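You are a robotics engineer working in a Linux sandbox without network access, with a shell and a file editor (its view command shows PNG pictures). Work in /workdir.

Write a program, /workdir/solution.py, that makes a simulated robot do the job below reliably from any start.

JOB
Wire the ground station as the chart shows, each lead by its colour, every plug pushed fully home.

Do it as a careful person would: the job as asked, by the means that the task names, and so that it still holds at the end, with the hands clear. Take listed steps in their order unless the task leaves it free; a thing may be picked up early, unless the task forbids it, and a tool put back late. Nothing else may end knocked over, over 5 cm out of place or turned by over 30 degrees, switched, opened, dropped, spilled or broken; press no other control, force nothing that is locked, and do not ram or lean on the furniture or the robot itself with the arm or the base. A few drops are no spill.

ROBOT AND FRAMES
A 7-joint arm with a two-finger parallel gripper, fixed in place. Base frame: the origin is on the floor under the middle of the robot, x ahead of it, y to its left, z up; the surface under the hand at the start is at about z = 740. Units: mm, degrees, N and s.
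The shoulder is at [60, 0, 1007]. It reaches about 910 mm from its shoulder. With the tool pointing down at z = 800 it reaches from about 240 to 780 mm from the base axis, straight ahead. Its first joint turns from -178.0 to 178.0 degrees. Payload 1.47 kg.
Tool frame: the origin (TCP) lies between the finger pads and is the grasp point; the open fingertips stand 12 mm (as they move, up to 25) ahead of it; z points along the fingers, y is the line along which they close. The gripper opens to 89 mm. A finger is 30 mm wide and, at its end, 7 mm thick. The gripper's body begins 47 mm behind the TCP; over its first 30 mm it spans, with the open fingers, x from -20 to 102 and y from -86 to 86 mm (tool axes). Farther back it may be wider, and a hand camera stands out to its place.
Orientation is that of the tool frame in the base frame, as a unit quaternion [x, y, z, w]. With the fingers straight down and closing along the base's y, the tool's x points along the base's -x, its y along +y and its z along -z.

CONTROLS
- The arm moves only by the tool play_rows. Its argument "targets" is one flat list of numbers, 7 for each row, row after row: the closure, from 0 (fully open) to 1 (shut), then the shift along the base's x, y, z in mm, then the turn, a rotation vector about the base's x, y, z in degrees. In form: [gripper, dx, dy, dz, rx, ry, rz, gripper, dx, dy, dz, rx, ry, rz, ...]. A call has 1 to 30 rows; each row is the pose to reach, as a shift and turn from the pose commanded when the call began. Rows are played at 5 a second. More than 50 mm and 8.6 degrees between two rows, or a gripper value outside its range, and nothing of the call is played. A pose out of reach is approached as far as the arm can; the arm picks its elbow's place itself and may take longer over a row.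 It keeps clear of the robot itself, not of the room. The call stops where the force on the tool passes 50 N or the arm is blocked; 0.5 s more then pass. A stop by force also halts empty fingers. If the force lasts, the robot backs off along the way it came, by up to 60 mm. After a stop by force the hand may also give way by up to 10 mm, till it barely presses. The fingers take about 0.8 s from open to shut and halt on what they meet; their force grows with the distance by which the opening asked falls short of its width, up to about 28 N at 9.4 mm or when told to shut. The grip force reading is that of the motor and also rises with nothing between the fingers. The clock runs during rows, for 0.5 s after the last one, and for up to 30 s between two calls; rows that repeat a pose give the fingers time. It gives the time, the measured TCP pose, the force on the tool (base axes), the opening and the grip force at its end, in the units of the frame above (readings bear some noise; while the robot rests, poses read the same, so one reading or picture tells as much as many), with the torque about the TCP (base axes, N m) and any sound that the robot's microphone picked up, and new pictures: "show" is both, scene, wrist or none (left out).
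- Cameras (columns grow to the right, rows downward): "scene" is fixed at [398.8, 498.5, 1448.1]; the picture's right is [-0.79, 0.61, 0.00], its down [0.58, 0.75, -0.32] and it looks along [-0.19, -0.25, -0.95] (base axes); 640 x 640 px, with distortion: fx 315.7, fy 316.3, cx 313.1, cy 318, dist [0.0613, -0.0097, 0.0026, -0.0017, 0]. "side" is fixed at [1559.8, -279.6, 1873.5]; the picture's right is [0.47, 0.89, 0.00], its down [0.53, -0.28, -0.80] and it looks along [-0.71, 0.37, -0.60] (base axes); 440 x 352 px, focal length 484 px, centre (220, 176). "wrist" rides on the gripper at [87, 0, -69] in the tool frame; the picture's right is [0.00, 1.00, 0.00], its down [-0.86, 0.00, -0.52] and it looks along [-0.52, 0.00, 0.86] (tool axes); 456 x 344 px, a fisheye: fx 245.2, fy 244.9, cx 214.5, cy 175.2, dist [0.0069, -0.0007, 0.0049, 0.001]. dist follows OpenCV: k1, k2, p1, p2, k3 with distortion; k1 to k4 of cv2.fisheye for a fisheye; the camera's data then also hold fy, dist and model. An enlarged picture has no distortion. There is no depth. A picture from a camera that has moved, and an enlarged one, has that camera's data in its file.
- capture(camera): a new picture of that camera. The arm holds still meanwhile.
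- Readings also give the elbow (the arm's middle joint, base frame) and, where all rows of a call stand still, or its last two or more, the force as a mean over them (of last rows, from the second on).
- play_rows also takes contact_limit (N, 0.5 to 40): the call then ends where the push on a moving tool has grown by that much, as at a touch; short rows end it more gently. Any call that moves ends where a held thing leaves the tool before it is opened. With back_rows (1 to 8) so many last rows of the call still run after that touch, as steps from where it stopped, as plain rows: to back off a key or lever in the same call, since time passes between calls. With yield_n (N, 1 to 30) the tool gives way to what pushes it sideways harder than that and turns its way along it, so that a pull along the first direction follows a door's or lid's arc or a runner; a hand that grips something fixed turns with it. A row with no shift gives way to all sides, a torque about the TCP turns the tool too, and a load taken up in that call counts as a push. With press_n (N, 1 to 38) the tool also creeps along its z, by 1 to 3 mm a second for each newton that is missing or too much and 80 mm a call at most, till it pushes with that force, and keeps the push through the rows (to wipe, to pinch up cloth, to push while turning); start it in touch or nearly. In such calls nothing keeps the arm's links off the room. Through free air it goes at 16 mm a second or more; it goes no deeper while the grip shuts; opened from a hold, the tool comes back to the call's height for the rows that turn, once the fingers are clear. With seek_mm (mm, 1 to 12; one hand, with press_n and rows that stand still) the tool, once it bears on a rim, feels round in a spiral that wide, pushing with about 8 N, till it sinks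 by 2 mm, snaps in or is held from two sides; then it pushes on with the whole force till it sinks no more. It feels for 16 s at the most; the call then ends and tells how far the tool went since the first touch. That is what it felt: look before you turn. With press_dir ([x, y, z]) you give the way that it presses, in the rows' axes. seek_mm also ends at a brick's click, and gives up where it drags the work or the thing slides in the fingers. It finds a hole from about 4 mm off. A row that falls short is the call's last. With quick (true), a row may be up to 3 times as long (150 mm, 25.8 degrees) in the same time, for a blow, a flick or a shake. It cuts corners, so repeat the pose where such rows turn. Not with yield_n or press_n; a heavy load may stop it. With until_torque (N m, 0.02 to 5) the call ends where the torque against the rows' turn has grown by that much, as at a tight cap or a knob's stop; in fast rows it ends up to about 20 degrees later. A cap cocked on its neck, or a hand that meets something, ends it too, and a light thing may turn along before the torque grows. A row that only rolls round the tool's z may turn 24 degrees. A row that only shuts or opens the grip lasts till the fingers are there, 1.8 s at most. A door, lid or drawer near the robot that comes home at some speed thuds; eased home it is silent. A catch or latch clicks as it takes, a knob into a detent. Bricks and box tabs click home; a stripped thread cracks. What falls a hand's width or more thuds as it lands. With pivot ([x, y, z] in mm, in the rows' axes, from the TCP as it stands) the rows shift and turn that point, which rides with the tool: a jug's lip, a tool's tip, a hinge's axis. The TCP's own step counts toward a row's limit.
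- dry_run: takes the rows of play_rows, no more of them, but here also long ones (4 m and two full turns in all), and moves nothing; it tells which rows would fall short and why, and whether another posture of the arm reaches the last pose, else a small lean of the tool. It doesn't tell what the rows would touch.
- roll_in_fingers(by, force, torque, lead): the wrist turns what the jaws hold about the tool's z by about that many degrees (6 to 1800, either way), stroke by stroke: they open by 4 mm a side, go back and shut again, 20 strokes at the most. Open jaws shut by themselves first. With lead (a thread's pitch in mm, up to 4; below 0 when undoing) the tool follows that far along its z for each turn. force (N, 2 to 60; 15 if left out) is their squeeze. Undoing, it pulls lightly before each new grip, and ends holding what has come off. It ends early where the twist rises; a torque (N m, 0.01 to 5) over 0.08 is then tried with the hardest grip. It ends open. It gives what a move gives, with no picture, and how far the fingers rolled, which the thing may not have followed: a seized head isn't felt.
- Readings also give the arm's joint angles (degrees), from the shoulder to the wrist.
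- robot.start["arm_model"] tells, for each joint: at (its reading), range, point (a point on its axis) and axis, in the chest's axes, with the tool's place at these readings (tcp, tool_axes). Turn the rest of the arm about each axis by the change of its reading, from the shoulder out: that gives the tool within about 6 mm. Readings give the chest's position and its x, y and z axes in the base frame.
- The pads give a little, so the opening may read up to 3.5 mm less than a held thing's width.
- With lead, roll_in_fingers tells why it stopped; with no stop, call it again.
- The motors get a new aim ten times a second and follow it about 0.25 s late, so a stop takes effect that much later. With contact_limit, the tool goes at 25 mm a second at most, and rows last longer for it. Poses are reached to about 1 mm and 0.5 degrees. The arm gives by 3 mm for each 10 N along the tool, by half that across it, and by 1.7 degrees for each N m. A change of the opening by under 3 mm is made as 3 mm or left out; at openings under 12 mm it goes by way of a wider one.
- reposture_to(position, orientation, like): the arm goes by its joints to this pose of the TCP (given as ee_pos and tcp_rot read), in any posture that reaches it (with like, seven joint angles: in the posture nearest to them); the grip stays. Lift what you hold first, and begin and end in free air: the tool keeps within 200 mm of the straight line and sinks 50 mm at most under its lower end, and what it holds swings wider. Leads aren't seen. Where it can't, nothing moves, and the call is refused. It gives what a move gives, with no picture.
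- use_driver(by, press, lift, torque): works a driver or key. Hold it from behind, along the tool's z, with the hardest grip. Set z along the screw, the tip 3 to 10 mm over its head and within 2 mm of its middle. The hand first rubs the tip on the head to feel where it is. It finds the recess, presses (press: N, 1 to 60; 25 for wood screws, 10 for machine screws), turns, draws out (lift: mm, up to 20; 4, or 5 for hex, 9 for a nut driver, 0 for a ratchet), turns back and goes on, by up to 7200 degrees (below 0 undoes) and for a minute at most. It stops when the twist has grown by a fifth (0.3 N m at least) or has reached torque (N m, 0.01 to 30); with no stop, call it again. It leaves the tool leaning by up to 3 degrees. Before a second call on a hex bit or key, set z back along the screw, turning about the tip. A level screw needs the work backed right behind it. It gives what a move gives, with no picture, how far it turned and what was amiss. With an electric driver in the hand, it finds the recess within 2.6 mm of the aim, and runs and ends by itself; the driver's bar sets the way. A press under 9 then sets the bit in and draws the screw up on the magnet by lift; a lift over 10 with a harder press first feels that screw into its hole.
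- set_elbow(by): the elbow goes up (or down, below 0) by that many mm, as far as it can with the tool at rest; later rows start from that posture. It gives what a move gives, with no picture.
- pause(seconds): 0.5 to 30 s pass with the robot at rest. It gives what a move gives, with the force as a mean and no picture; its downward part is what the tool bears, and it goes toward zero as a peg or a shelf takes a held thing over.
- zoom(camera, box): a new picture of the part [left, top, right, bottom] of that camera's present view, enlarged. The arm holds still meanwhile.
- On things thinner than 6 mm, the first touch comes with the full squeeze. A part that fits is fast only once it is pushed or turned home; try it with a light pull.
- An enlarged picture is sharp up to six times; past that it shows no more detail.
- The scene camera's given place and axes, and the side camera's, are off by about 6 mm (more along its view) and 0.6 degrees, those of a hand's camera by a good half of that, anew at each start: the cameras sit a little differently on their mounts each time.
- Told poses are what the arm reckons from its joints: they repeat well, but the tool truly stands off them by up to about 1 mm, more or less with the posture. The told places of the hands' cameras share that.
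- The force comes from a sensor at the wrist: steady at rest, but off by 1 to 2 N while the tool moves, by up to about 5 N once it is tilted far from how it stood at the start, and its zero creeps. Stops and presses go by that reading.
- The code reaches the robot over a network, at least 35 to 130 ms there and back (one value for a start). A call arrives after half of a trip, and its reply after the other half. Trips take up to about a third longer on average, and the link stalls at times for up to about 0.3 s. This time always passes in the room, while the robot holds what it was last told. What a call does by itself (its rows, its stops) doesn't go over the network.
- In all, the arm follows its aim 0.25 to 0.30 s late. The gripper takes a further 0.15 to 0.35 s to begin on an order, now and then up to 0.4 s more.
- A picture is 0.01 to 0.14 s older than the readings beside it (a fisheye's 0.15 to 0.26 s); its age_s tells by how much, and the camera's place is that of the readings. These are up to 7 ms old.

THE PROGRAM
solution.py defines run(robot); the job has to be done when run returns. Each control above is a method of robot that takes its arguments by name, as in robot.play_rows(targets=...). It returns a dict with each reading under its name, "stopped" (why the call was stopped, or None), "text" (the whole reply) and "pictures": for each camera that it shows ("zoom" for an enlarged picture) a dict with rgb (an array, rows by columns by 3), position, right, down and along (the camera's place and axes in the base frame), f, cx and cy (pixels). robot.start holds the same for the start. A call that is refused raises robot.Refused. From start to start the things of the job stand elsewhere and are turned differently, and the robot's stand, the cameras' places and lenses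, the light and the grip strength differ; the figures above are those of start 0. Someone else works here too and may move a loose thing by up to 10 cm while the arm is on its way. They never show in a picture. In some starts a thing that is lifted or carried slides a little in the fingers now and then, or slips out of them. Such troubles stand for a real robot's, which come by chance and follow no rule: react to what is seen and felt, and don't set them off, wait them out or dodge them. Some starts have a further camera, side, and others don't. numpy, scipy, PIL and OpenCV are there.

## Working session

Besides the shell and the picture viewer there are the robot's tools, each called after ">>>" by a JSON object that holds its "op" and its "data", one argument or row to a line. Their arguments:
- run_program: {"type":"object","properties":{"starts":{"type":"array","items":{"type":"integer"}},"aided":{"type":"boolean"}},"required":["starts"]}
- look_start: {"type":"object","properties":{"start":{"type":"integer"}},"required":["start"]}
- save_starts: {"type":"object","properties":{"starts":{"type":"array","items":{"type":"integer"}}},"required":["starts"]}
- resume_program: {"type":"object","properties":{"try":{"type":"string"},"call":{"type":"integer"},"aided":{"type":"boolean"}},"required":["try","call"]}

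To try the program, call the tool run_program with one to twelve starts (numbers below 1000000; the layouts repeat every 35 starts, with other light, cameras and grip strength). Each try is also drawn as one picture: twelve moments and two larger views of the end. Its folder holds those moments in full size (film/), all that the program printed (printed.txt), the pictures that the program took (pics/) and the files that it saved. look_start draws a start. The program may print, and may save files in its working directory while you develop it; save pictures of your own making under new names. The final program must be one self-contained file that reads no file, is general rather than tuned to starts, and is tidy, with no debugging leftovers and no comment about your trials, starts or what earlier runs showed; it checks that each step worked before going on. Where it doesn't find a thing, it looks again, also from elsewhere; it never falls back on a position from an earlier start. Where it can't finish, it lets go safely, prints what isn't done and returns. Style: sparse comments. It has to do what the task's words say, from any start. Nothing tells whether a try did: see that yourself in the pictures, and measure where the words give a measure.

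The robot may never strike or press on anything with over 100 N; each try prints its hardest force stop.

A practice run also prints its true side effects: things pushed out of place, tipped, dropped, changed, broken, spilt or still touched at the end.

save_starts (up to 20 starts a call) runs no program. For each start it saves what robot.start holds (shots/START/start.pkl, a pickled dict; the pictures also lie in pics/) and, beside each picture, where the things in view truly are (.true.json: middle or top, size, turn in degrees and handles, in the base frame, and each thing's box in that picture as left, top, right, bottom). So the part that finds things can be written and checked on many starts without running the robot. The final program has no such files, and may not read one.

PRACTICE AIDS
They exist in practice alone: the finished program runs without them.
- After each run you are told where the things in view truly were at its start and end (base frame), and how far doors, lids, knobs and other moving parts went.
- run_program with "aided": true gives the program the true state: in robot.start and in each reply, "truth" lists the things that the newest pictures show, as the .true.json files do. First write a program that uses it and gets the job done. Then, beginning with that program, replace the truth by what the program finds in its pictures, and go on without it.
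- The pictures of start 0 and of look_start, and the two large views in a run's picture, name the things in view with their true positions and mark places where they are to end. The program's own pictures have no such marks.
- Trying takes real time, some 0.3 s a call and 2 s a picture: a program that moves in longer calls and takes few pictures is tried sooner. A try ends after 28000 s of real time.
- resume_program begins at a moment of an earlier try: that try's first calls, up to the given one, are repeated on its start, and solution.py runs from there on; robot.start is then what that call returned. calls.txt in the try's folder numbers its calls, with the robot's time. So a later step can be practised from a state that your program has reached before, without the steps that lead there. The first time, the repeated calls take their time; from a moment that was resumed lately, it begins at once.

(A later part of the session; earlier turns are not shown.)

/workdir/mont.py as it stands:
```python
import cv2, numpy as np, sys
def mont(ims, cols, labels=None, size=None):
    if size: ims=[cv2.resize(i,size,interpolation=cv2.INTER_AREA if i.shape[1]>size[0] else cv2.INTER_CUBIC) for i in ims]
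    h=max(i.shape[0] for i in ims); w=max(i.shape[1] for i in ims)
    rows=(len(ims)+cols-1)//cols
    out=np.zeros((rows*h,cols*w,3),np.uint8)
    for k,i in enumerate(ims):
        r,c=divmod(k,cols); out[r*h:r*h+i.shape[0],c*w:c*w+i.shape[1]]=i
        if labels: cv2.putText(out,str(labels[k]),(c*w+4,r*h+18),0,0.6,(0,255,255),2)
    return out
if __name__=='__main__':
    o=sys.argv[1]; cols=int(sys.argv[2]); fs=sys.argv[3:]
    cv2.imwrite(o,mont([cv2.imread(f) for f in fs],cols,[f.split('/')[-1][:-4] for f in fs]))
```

View /workdir/tmp/scall.png

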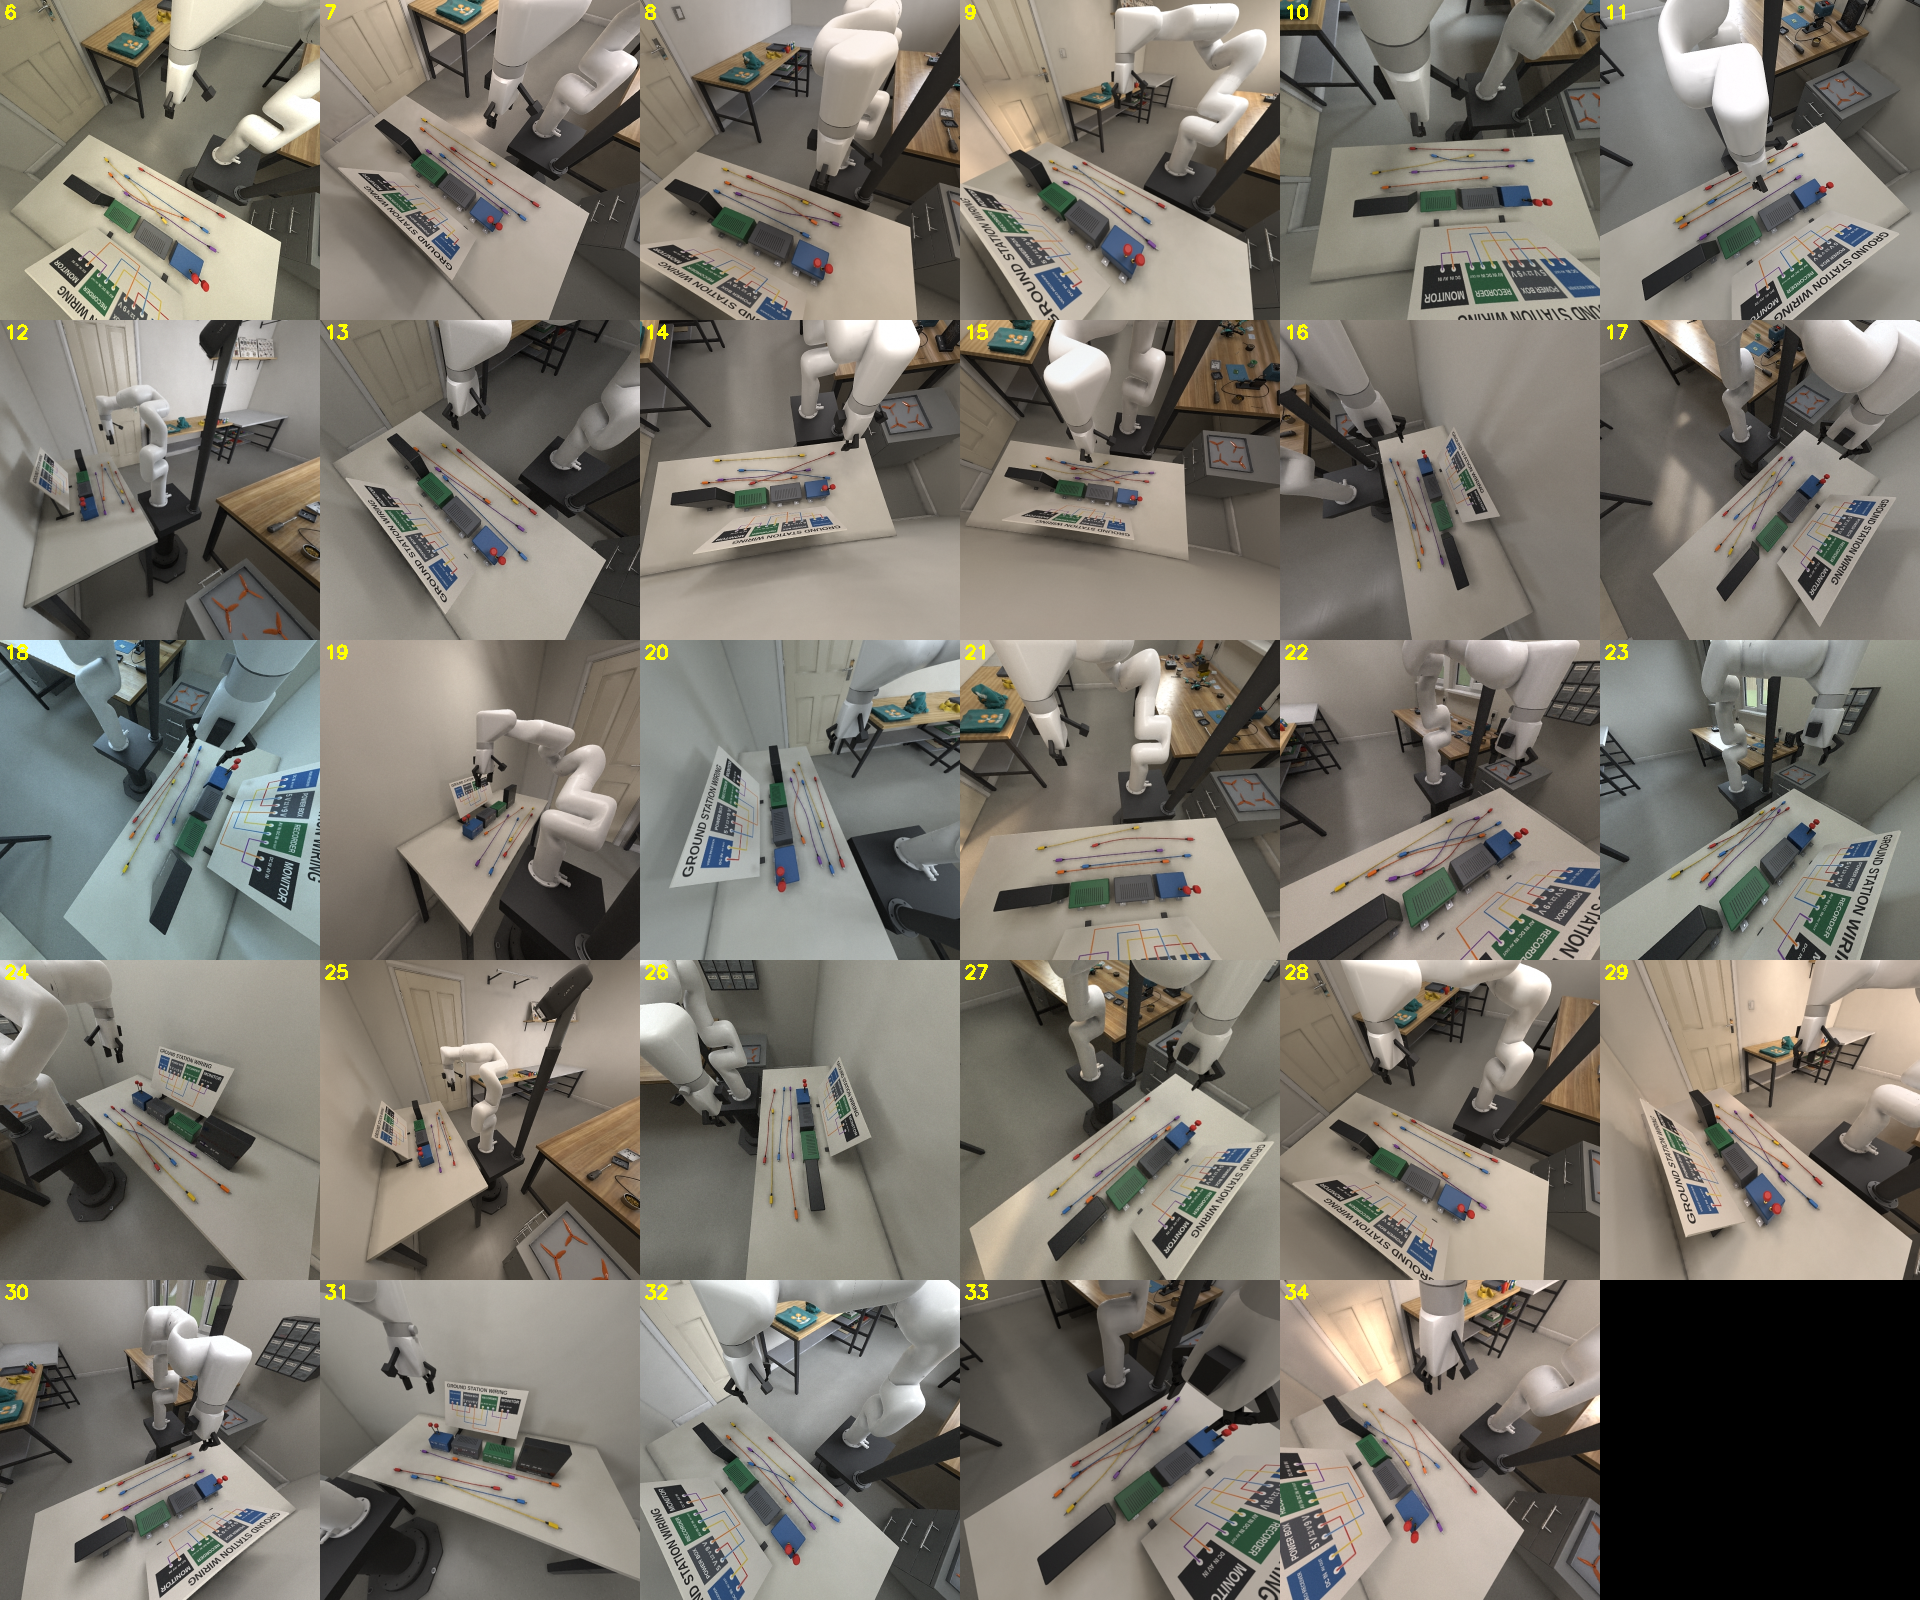

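```bash
cd /workdir; cat > base.py <<'E'
import numpy as np, cv2, pickle
from scipy.spatial.transform import Rotation as Rot

def unit(v):
    v=np.asarray(v,float); return v/np.linalg.norm(v)

def tool_R(heading, tilt):
    """heading: yaw (deg) of the tool's +x; tilt: lean of z toward the heading."""
    h=np.radians(heading); t=np.radians(tilt)
    f=np.array([np.cos(h),np.sin(h),0]); up=np.array([0,0,1.])
    z=f*np.sin(t)-up*np.cos(t); x=f*np.cos(t)+up*np.sin(t)
    return np.column_stack([x,np.cross(z,x),z])

class Arm:
    def __init__(s,robot):
        s.r=robot; s.grip=0.; s.take(robot.start); s.log=[]
    def take(s,rep):
        s.last=rep; s.p=np.array(rep['ee_pos'],float); s.R=Rot.from_quat(rep['tcp_rot']).as_matrix(); return rep
    def go(s,p,R=None,grip=None,step=45,astep=8,hold=1,**kw):
        R=s.R if R is None else R
        if grip is not None: s.grip=grip
        d=np.array(p,float)-s.p; rv=Rot.from_matrix(R@s.R.T).as_rotvec(degrees=True)
        n=int(max(1,np.ceil(np.linalg.norm(d)/step),np.ceil(np.linalg.norm(rv)/astep)))
        if n+hold>30:
            s.go(s.p+d/2,Rot.from_rotvec(rv/2,degrees=True).as_matrix()@s.R,step=step,astep=astep,hold=0,**kw)
            return s.go(p,R,step=step,astep=astep,hold=hold,**kw)
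        rows=[[s.grip,*(d*min(k,n)/n),*(rv*min(k,n)/n)] for k in range(1,n+1+hold)]
        rep=s.take(s.r.play_rows(targets=[float(x) for r in rows for x in r],**kw))
        print('go',np.round(p,1),'->',s.p,'rot err %.2f'%np.degrees(Rot.from_matrix(R@s.R.T).magnitude()),rep['stopped'],rep['joint angles'],rep['wrist_force'],rep['opening'])
        return rep
    def pic(s,name,cam='wrist',box=None):
        rep=s.r.capture(camera=cam) if box is None else s.r.zoom(camera=cam,box=box)
        pic=list(rep['pictures'].values())[0]
        s.log.append((name,pic,s.p.copy(),s.R.copy()))
        return pic
    def save(s):
        pickle.dump(s.log,open('log.pkl','wb'))
E
cat base.py > solution.py; cat >> solution.py <<'E'
def run(robot):
    a=Arm(robot)
    print(robot.start['joint angles'])
    rep=a.go([330,-200,950],tool_R(180,0)); print(rep['text']); print(rep.keys())
    a.pic('a')
    for y in (50,-70,-200,-370):
        a.go([380,y,800],tool_R(180,0))
        a.pic('front')
        p=a.pic('z',box=[140,120,290,235]); print({k:(v if k!='rgb' else v.shape) for k,v in p.items()})
    a.go([380,-200,1000],tool_R(180,-25))
    a.pic('chart')
    a.pic('scene','scene')
    a.save()
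E
```

```text
(no output)
```

>>> {"op": "run_program", "data": {
  "starts": [4]
}}

```text
start 4: the program ran to its end; ended at 11 s after 17 calls; force stops 0; side effects: none; picture: runs/003_start4/film.png
truly, at the start (base frame, mm): red lead middle [240.0, -141.0, 743.0]; red plug middle [239.0, 102.0, 746.0], turned 0.0 degrees; red plug middle [241.0, -383.0, 746.0], turned -180.0 degrees; yellow lead middle [280.0, -283.0, 743.0]; yellow plug middle [283.0, -38.0, 746.0], turned -1.0 degrees; yellow plug middle [276.0, -528.0, 746.0], turned 179.0 degrees; blue lead middle [368.0, -54.0, 743.0]; blue plug middle [413.0, 184.0, 746.0], turned -13.0 degrees; blue plug middle [311.0, -290.0, 746.0], turned 167.0 degrees; orange lead middle [397.0, -271.0, 743.0]; orange plug middle [409.0, -29.0, 746.0], turned -3.0 degrees; orange plug middle [385.0, -514.0, 746.0], turned 177.0 degrees; purple lead middle [338.0, -127.0, 744.0]; purple plug middle [293.0, 108.0, 746.0], turned -4.0 degrees; purple plug middle [370.0, -361.0, 746.0], turned 166.0 degrees
truly, at the end (base frame, mm): red lead middle [240.0, -141.0, 743.0]; red plug middle [239.0, 102.0, 746.0], turned 0.0 degrees; red plug middle [241.0, -383.0, 746.0], turned -180.0 degrees; yellow lead middle [280.0, -283.0, 743.0]; yellow plug middle [283.0, -38.0, 746.0], turned -1.0 degrees; yellow plug middle [276.0, -528.0, 746.0], turned 179.0 degrees; blue lead middle [368.0, -54.0, 743.0]; blue plug middle [413.0, 184.0, 746.0], turned -13.0 degrees; blue plug middle [311.0, -290.0, 746.0], turned 167.0 degrees; orange lead middle [397.0, -271.0, 743.0]; orange plug middle [409.0, -29.0, 746.0], turned -3.0 degrees; orange plug middle [385.0, -514.0, 746.0], turned 177.0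 degrees; purple lead middle [338.0, -127.0, 744.0]; purple plug middle [293.0, 108.0, 746.0], turned -4.0 degrees; purple plug middle [370.0, -361.0, 746.0], turned 166.0 degrees
30 -200  950] -> [ 329.8 -199.6  949.7] rot err 0.00 None [-51.8, -26.1, 14.0, 144.1, 7.0, 61.5, 137.4] [-0.1, -0.1, 0.1] 88.8
clock: 1.8
ee_pos: [329.8, -199.6, 949.7]
tcp_rot: [0.0, 1.0, 0.0, 0.0]
wrist_force: [-0.1, -0.1, 0.1]
wrist_torque: [0.01, -0.01, 0.01]
opening: 88.8
grasp_force: 0.1
joint angles: [-51.8, -26.1, 14.0, 144.1, 7.0, 61.5, 137.4]
elbow: [19.1, 73.0, 1293.0]
joints allow a turn about the tool's z of: [90.0, -360.0]
chest position: [-0.0, -0.0, 1007.1]
chest axes: [[1.0, 0.0, 0.0], [0.0, 1.0, 0.0], [0.0, 0.0, 1.0]]
dict_keys(['stopped', 'text', 'clock', 'ee_pos', 'tcp_rot', 'wrist_force', 'wrist_torque', 'opening', 'grasp_force', 'joint angles', 'elbow', "joints allow a turn about the tool's z of", 'chest position', 'chest axes', 'pictures'])
go [380  50 800] -> [379.9  49.8 800.4] rot err 0.11 None [-36.8, -12.1, 48.6, 157.8, 17.5, 31.6, 176.2] [-0.1, -0.2, 0.1] 88.8
{'position': array([293.2,  49.5, 870.4]), 'right': array([-1.3e-03,  1.0e+00, -4.0e-04]), 'down': array([0.8566, 0.0013, 0.516 ]), 'along': array([ 5.160e-01,  4.000e-04, -8.566e-01]), 'f': 707.6, 'cx': 226.3, 'cy': 220.5, 'age_s': 0.197, 'rgb': (456, 456, 3)}
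go [380 -70 800] -> [379.7 -70.5 800.1] rot err 0.00 None [-46.7, -9.3, 36.1, 157.4, 10.9, 30.6, 159.6] [0.0, -0.1, 0.1] 88.8
{'position': array([292.7, -70.6, 869.5]), 'right': array([-4.e-04,  1.e+00,  6.e-04]), 'down': array([8.561e-01, 1.000e-04, 5.169e-01]), 'along': array([ 5.169e-01,  7.000e-04, -8.561e-01]), 'f': 707.6, 'cx': 226.3, 'cy': 220.5, 'age_s': 0.181, 'rgb': (456, 456, 3)}
go [ 380 -200  800] -> [ 380.6 -200.2  799.5] rot err 0.11 None [-57.1, 1.2, 25.0, 147.6, -0.9, 31.3, 148.7] [-0.1, 0.0, 0.0] 88.8
{'position': array([ 293.6, -200.3,  869.2]), 'right': array([-3.e-04,  1.e+00,  6.e-04]), 'down': array([ 8.564e-01, -1.000e-04,  5.165e-01]), 'along': array([ 5.165e-01,  7.000e-04, -8.564e-01]), 'f': 707.6, 'cx': 226.3, 'cy': 220.5, 'age_s': 0.199, 'rgb': (456, 456, 3)}
go [ 380 -370  800] -> [ 380.4 -369.6  799.9] rot err 0.00 None [-66.8, 19.1, 17.9, 123.7, -9.3, 38.5, 137.6] [-0.1, 0.1, 0.0] 88.8
{'position': array([ 293.4, -370.2,  869.6]), 'right': array([-9.e-04,  1.e+00,  1.e-04]), 'down': array([8.563e-01, 7.000e-04, 5.164e-01]), 'along': array([ 5.164e-01,  5.000e-04, -8.563e-01]), 'f': 707.6, 'cx': 226.3, 'cy': 220.5, 'age_s': 0.193, 'rgb': (456, 456, 3)}
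go [ 380 -200 1000] -> [ 379.8 -199.7 1000.9] rot err 0.24 None [-62.3, -36.2, 19.9, 147.9, 36.8, 53.2, 116.8] [0.6, -0.2, -0.4] 88.8
```

```bash
cd /workdir; ls -R runs/003_start4 | head -50; cat runs/003_start4/calls.txt; python3 mont.py tmp/a.png 4 $(ls runs/003_start4/pics/*.png | grep -v 000_ | head -10)
```

```text
runs/003_start4:
calls.txt
film
film.png
log.pkl
pics
printed.txt
solution.py

runs/003_start4/film:
00_0s.png
01_0s.png
02_5s.png
03_5s.png
04_5s.png
05_11s.png
06_11s.png
07_11s.png
08_11s.png
09_11s.png
10_11s.png
11_11s.png

runs/003_start4/pics:
000_scene.json
000_scene.png
000_side.json
000_side.png
000_wrist.json
000_wrist.png
002_wrist.json
002_wrist.png
004_wrist.json
004_wrist.png
005_zoom.json
005_zoom.png
008_wrist.json
008_wrist.png
009_zoom.json
009_zoom.png
011_wrist.json
011_wrist.png
012_zoom.json
012_zoom.png
014_wrist.json
014_wrist.png
015_zoom.json
015_zoom.png
018_wrist.json
018_wrist.png
1 1.8 s play_rows
2 1.8 s capture
3 4.0 s play_rows
4 4.0 s capture
5 4.1 s zoom
6 5.5 s play_rows
7 5.5 s capture
8 5.6 s zoom
9 6.9 s play_rows
10 7.0 s capture
11 7.0 s zoom
12 8.8 s play_rows
13 8.8 s capture
14 8.8 s zoom
15 10.8 s play_rows
16 10.9 s capture
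17 10.9 s capture
```

View /workdir/tmp/a.png

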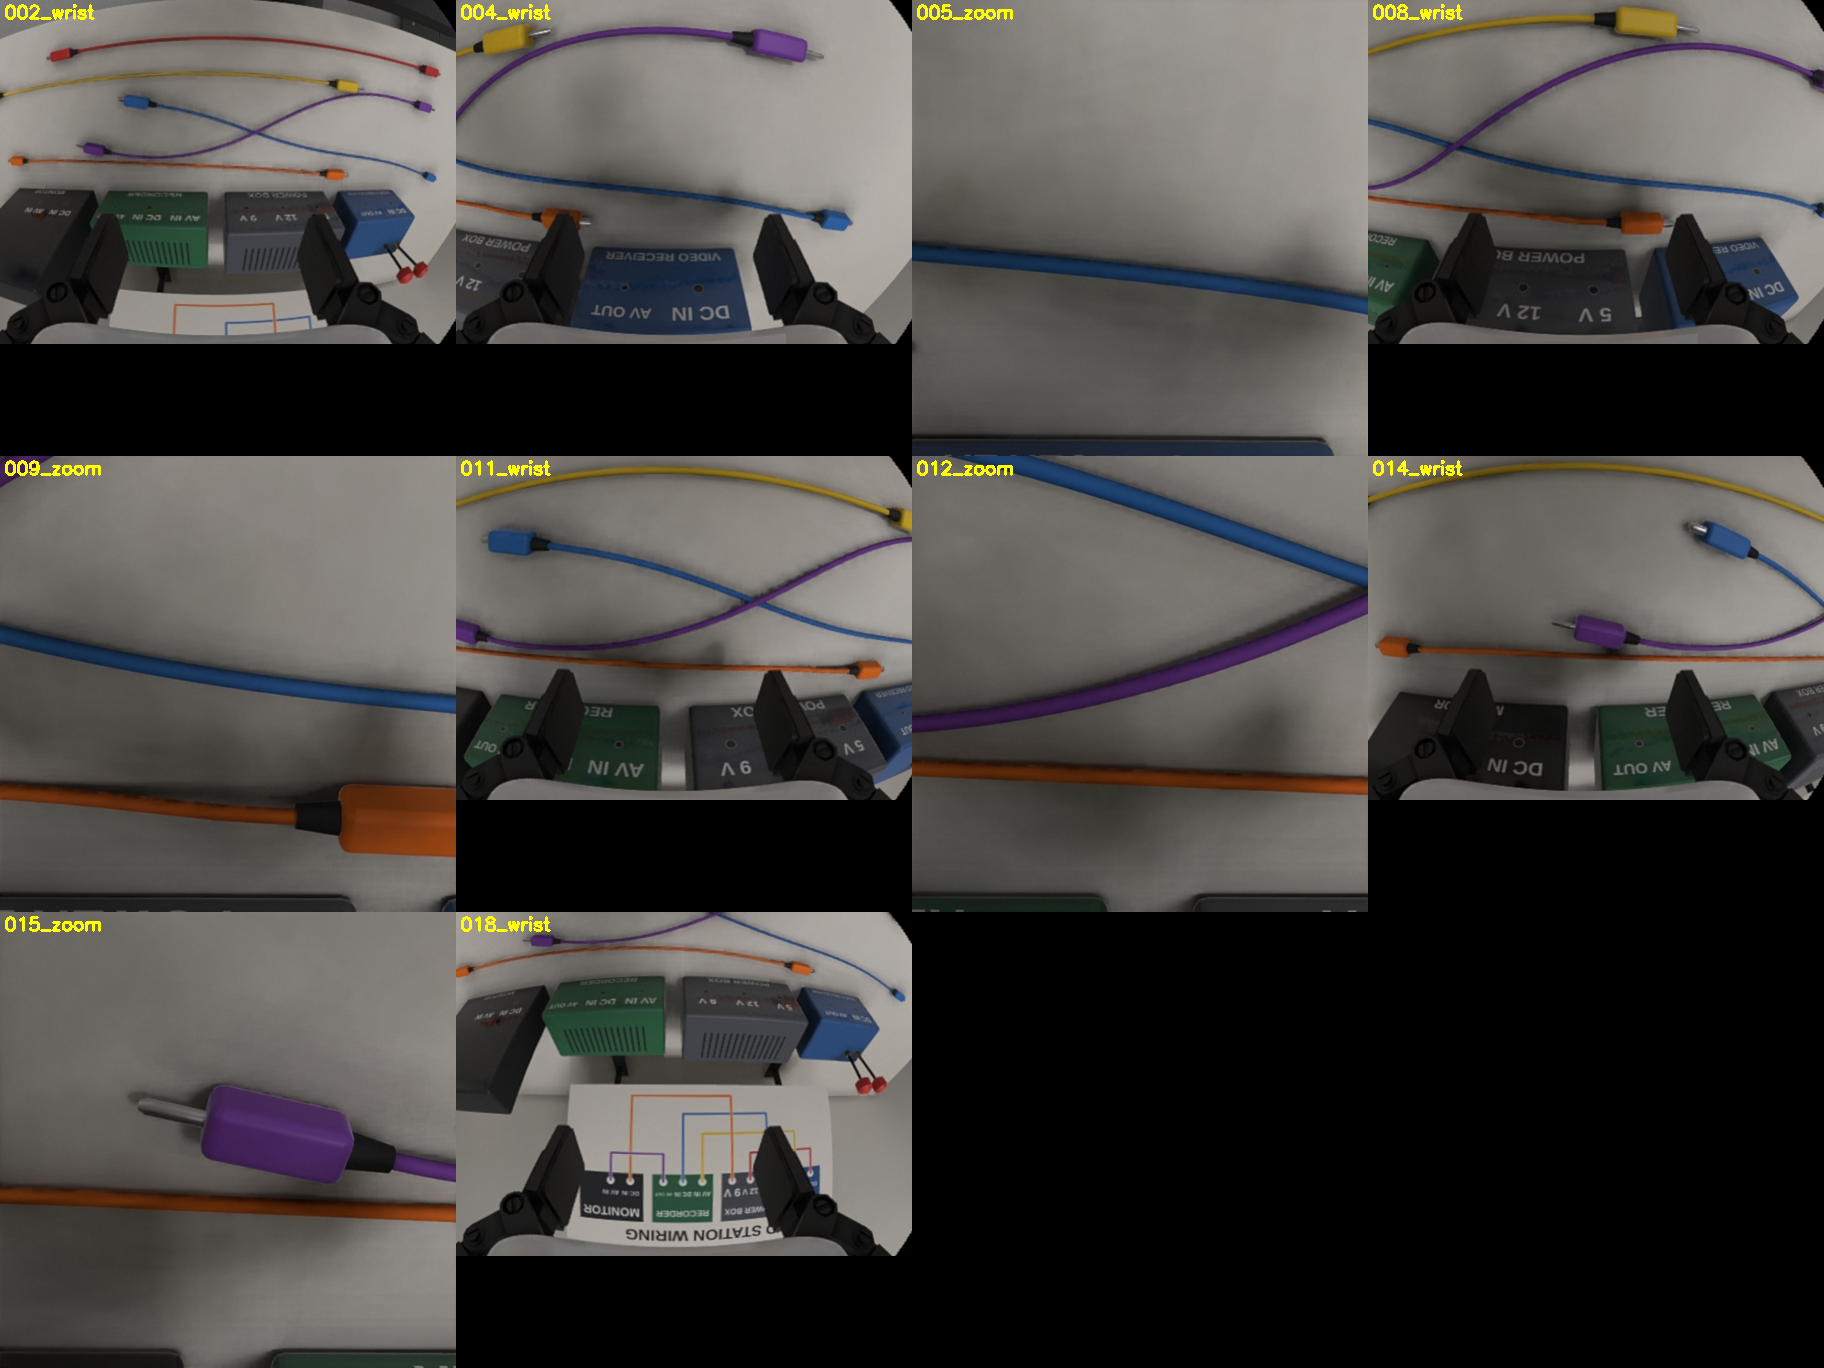

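```bash
cd /workdir; cat base.py > solution.py; cat >> solution.py <<'E'
def run(robot):
    a=Arm(robot)
    a.go([330,-200,950],tool_R(180,0))
    for y in (50,-85,-240,-420):
        a.go([370,y,810],tool_R(180,-20))
        a.pic('front')
        p=a.pic('z',box=[110,110,320,260]); print({k:(v if k!='rgb' else v.shape) for k,v in p.items()})
        p=a.pic('z',box=[140,150,216,226]); print({k:(v if k!='rgb' else v.shape) for k,v in p.items()})
        a.go([400,y+20,900],tool_R(180,0))
        a.pic('top')
    a.go([380,-200,900],tool_R(180,0),grip=0.85,hold=6)
    a.pic('fing')
    a.pic('fing',box=[150,190,280,320])
    a.pic('sc','scene',box=[300,200,500,400])
    a.pic('si','side')
    a.save()
E
cat > kin.py <<'E'
import numpy as np, pickle
from scipy.spatial.transform import Rotation as Rot
from scipy.optimize import least_squares
class Kin:
    def __init__(s,start):
        m=start['arm_model']; s.at=np.array(m['at']); s.rng=np.array(m['range']); s.pt=np.array(m['point']); s.ax=np.array(m['axis'])
        s.ax/=np.linalg.norm(s.ax,axis=1)[:,None]
        s.tcp=np.array(m['tcp']); s.R0=np.array(m['tool_axes']).T; s.c=np.array(start['chest position'])
    def fk(s,q,pts=False):
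        R=np.eye(3); t=np.zeros(3); P=[];A=[]
        for i in range(7):
            P.append(R@s.pt[i]+t+s.c); A.append(R@s.ax[i])
            Ri=Rot.from_rotvec(s.ax[i]*np.radians(q[i]-s.at[i])).as_matrix()
            t=t+R@(s.pt[i]-Ri@s.pt[i]); R=R@Ri
        if pts: return R@s.tcp+t+s.c,R@s.R0,np.array(P),np.array(A)
        return R@s.tcp+t+s.c,R@s.R0
    def ik(s,p,R,q0,iters=80,margin=2):
        q=np.array(q0,float)
        for _ in range(iters):
            pp,RR,P,A=s.fk(q,True)
            e=np.r_[p-pp,300*Rot.from_matrix(R@RR.T).as_rotvec()]
            if np.linalg.norm(e)<0.3: return q,0
            J=np.vstack([np.cross(A,pp-P).T,300*A.T])
            dq=np.degrees(J.T@np.linalg.solve(J@J.T+100*np.eye(6),e))
            dq*=min(1,15/np.abs(dq).max())
            q=np.clip(q+dq,s.rng[:,0]+margin,s.rng[:,1]-margin)
        return q,np.linalg.norm(e)
E
python3 -c "
from kin import *
k=Kin(pickle.load(open('shots/4/start.pkl','rb')))
np.set_printoptions(precision=1,suppress=True)
print(k.fk([-66.8, 19.1, 17.9, 123.7, -9.3, 38.5, 137.6]))
print(k.fk([0]*7,True))
"
```

```text
(array([ 379.7, -369.9,  800.1]), array([[-1.,  0., -0.],
       [ 0.,  1.,  0.],
       [ 0.,  0., -1.]]))
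(array([ -41. ,    0. , 1889.3]), array([[-1.,  0., -0.],
       [-0., -1., -0.],
       [-0., -0.,  1.]]), array([[  60. ,    0. , 1007.1],
       [  60. ,    0. , 1007.1],
       [  60. ,    0. , 1300.1],
       [ 112.5,    0. , 1300.1],
       [  35. ,    0. , 1642.5],
       [  35. ,    0. , 1642.5],
       [ -41. ,   -0. , 1739.5]]), array([[ 0.,  0.,  1.],
       [ 0.,  1.,  0.],
       [-0., -0.,  1.],
       [ 0.,  1.,  0.],
       [-0., -0.,  1.],
       [-0.,  1.,  0.],
       [-0., -0.,  1.]]))
```

>>> {"op": "run_program", "data": {
  "starts": [4]
}}

```text
start 4: the program ran to its end; ended at 20 s after 30 calls; force stops 0; side effects: none; picture: runs/004_start4/film.png
truly, at the start (base frame, mm): red lead middle [240.0, -141.0, 743.0]; red plug middle [239.0, 102.0, 746.0], turned 0.0 degrees; red plug middle [241.0, -383.0, 746.0], turned -180.0 degrees; yellow lead middle [280.0, -283.0, 743.0]; yellow plug middle [283.0, -38.0, 746.0], turned -1.0 degrees; yellow plug middle [276.0, -528.0, 746.0], turned 179.0 degrees; blue lead middle [368.0, -54.0, 743.0]; blue plug middle [413.0, 184.0, 746.0], turned -13.0 degrees; blue plug middle [311.0, -290.0, 746.0], turned 167.0 degrees; orange lead middle [397.0, -271.0, 743.0]; orange plug middle [409.0, -29.0, 746.0], turned -3.0 degrees; orange plug middle [385.0, -514.0, 746.0], turned 177.0 degrees; purple lead middle [338.0, -127.0, 744.0]; purple plug middle [293.0, 108.0, 746.0], turned -4.0 degrees; purple plug middle [370.0, -361.0, 746.0], turned 166.0 degrees
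truly, at the end (base frame, mm): red lead middle [240.0, -141.0, 743.0]; red plug middle [239.0, 102.0, 746.0], turned 0.0 degrees; red plug middle [241.0, -383.0, 746.0], turned -180.0 degrees; yellow lead middle [280.0, -283.0, 743.0]; yellow plug middle [283.0, -38.0, 746.0], turned -1.0 degrees; yellow plug middle [276.0, -528.0, 746.0], turned 179.0 degrees; blue lead middle [368.0, -54.0, 743.0]; blue plug middle [413.0, 184.0, 746.0], turned -13.0 degrees; blue plug middle [311.0, -290.0, 746.0], turned 167.0 degrees; orange lead middle [397.0, -271.0, 743.0]; orange plug middle [409.0, -29.0, 746.0], turned -3.0 degrees; orange plug middle [385.0, -514.0, 746.0], turned 177.0 degrees; purple lead middle [338.0, -127.0, 744.0]; purple plug middle [293.0, 108.0, 746.0], turned -4.0 degrees; purple plug middle [370.0, -361.0, 746.0], turned 166.0 degrees
7, 23.9, 54.9, 172.5] [-0.1, -0.2, 0.0] 88.8
go [370 -85 810] -> [369.7 -85.7 810.1] rot err 0.32 None [-25.2, -16.9, 18.4, 170.3, 51.4, 9.7, 123.6] [0.4, -0.3, 0.0] 88.8
{'position': array([264.4, -86. , 846.3]), 'right': array([-1.4e-03,  1.0e+00,  5.0e-04]), 'down': array([6.317e-01, 5.000e-04, 7.752e-01]), 'along': array([ 0.7752,  0.0014, -0.6317]), 'f': 478.8, 'cx': 226.5, 'cy': 205.3, 'age_s': 0.206, 'rgb': (456, 456, 3)}
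{'position': array([264.4, -86. , 846.3]), 'right': array([-1.3e-03,  1.0e+00,  4.0e-04]), 'down': array([6.316e-01, 6.000e-04, 7.752e-01]), 'along': array([ 0.7752,  0.0012, -0.6316]), 'f': 1406.1, 'cx': 446.9, 'cy': 150.2, 'age_s': 0.19, 'rgb': (456, 456, 3)}
go [400 -65 900] -> [400.7 -65.2 899.8] rot err 0.26 None [-46.0, -22.7, 34.3, 147.4, 15.9, 52.7, 156.4] [0.0, -0.2, 0.0] 88.8
go [ 370 -240  810] -> [ 369.9 -239.8  809.5] rot err 0.22 None [-46.1, -2.5, 8.3, 154.1, 45.4, 17.6, 100.0] [0.3, 0.2, -0.3] 88.8
{'position': array([ 264.8, -240.1,  845.8]), 'right': array([2.0e-04, 1.0e+00, 1.7e-03]), 'down': array([ 0.6304, -0.0015,  0.7762]), 'along': array([ 0.7762,  0.001 , -0.6304]), 'f': 478.8, 'cx': 226.5, 'cy': 205.3, 'age_s': 0.212, 'rgb': (456, 456, 3)}
{'position': array([ 264.8, -240.1,  845.8]), 'right': array([1.0e-04, 1.0e+00, 1.6e-03]), 'down': array([ 0.6305, -0.0014,  0.7762]), 'along': array([ 0.7762,  0.001 , -0.6305]), 'f': 1406.1, 'cx': 446.9, 'cy': 150.2, 'age_s': 0.185, 'rgb': (456, 456, 3)}
go [ 400 -220  900] -> [ 400.2 -219.6  900.8] rot err 0.41 None [-49.3, -7.6, 16.0, 136.6, 3.2, 50.7, 144.6] [-0.1, -0.1, 0.1] 88.8
go [ 370 -420  810] -> [ 369.6 -420.   809.7] rot err 0.59 None [-66.7, 18.5, 9.7, 125.5, 28.6, 28.5, 97.9] [0.2, -0.1, -0.1] 88.8
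{'position': array([ 264.4, -419.8,  846.3]), 'right': array([ 0.0015,  1.    , -0.0029]), 'down': array([0.6343, 0.0014, 0.7731]), 'along': array([ 0.7731, -0.003 , -0.6343]), 'f': 478.8, 'cx': 226.5, 'cy': 205.3, 'age_s': 0.213, 'rgb': (456, 456, 3)}
{'position': array([ 264.5, -419.8,  846.3]), 'right': array([ 0.0015,  1.    , -0.0029]), 'down': array([0.6343, 0.0013, 0.7731]), 'along': array([ 0.7731, -0.0031, -0.6343]), 'f': 1406.1, 'cx': 446.9, 'cy': 150.2, 'age_s': 0.196, 'rgb': (456, 456, 3)}
go [ 400 -400  900] -> [ 400.4 -400.4  900.4] rot err 0.28 None [-51.0, 14.2, 1.4, 110.5, -0.3, 55.1, 130.5] [-0.3, -0.1, -0.1] 88.8
go [ 380 -200  900] -> [ 379.8 -200.   899.3] rot err 0.11 None [-40.5, -12.7, 8.3, 142.1, 2.3, 50.4, 146.2] [0.0, -0.2, 0.0] 13.1
```

```bash
cd /workdir; python3 mont.py tmp/a.png 4 $(ls runs/004_start4/pics/*.png | grep -v 000_ | head -16); python3 mont.py tmp/b.png 4 $(ls runs/004_start4/pics/*.png | grep -v 000_ | tail -4)
```

```text
(no output)
```

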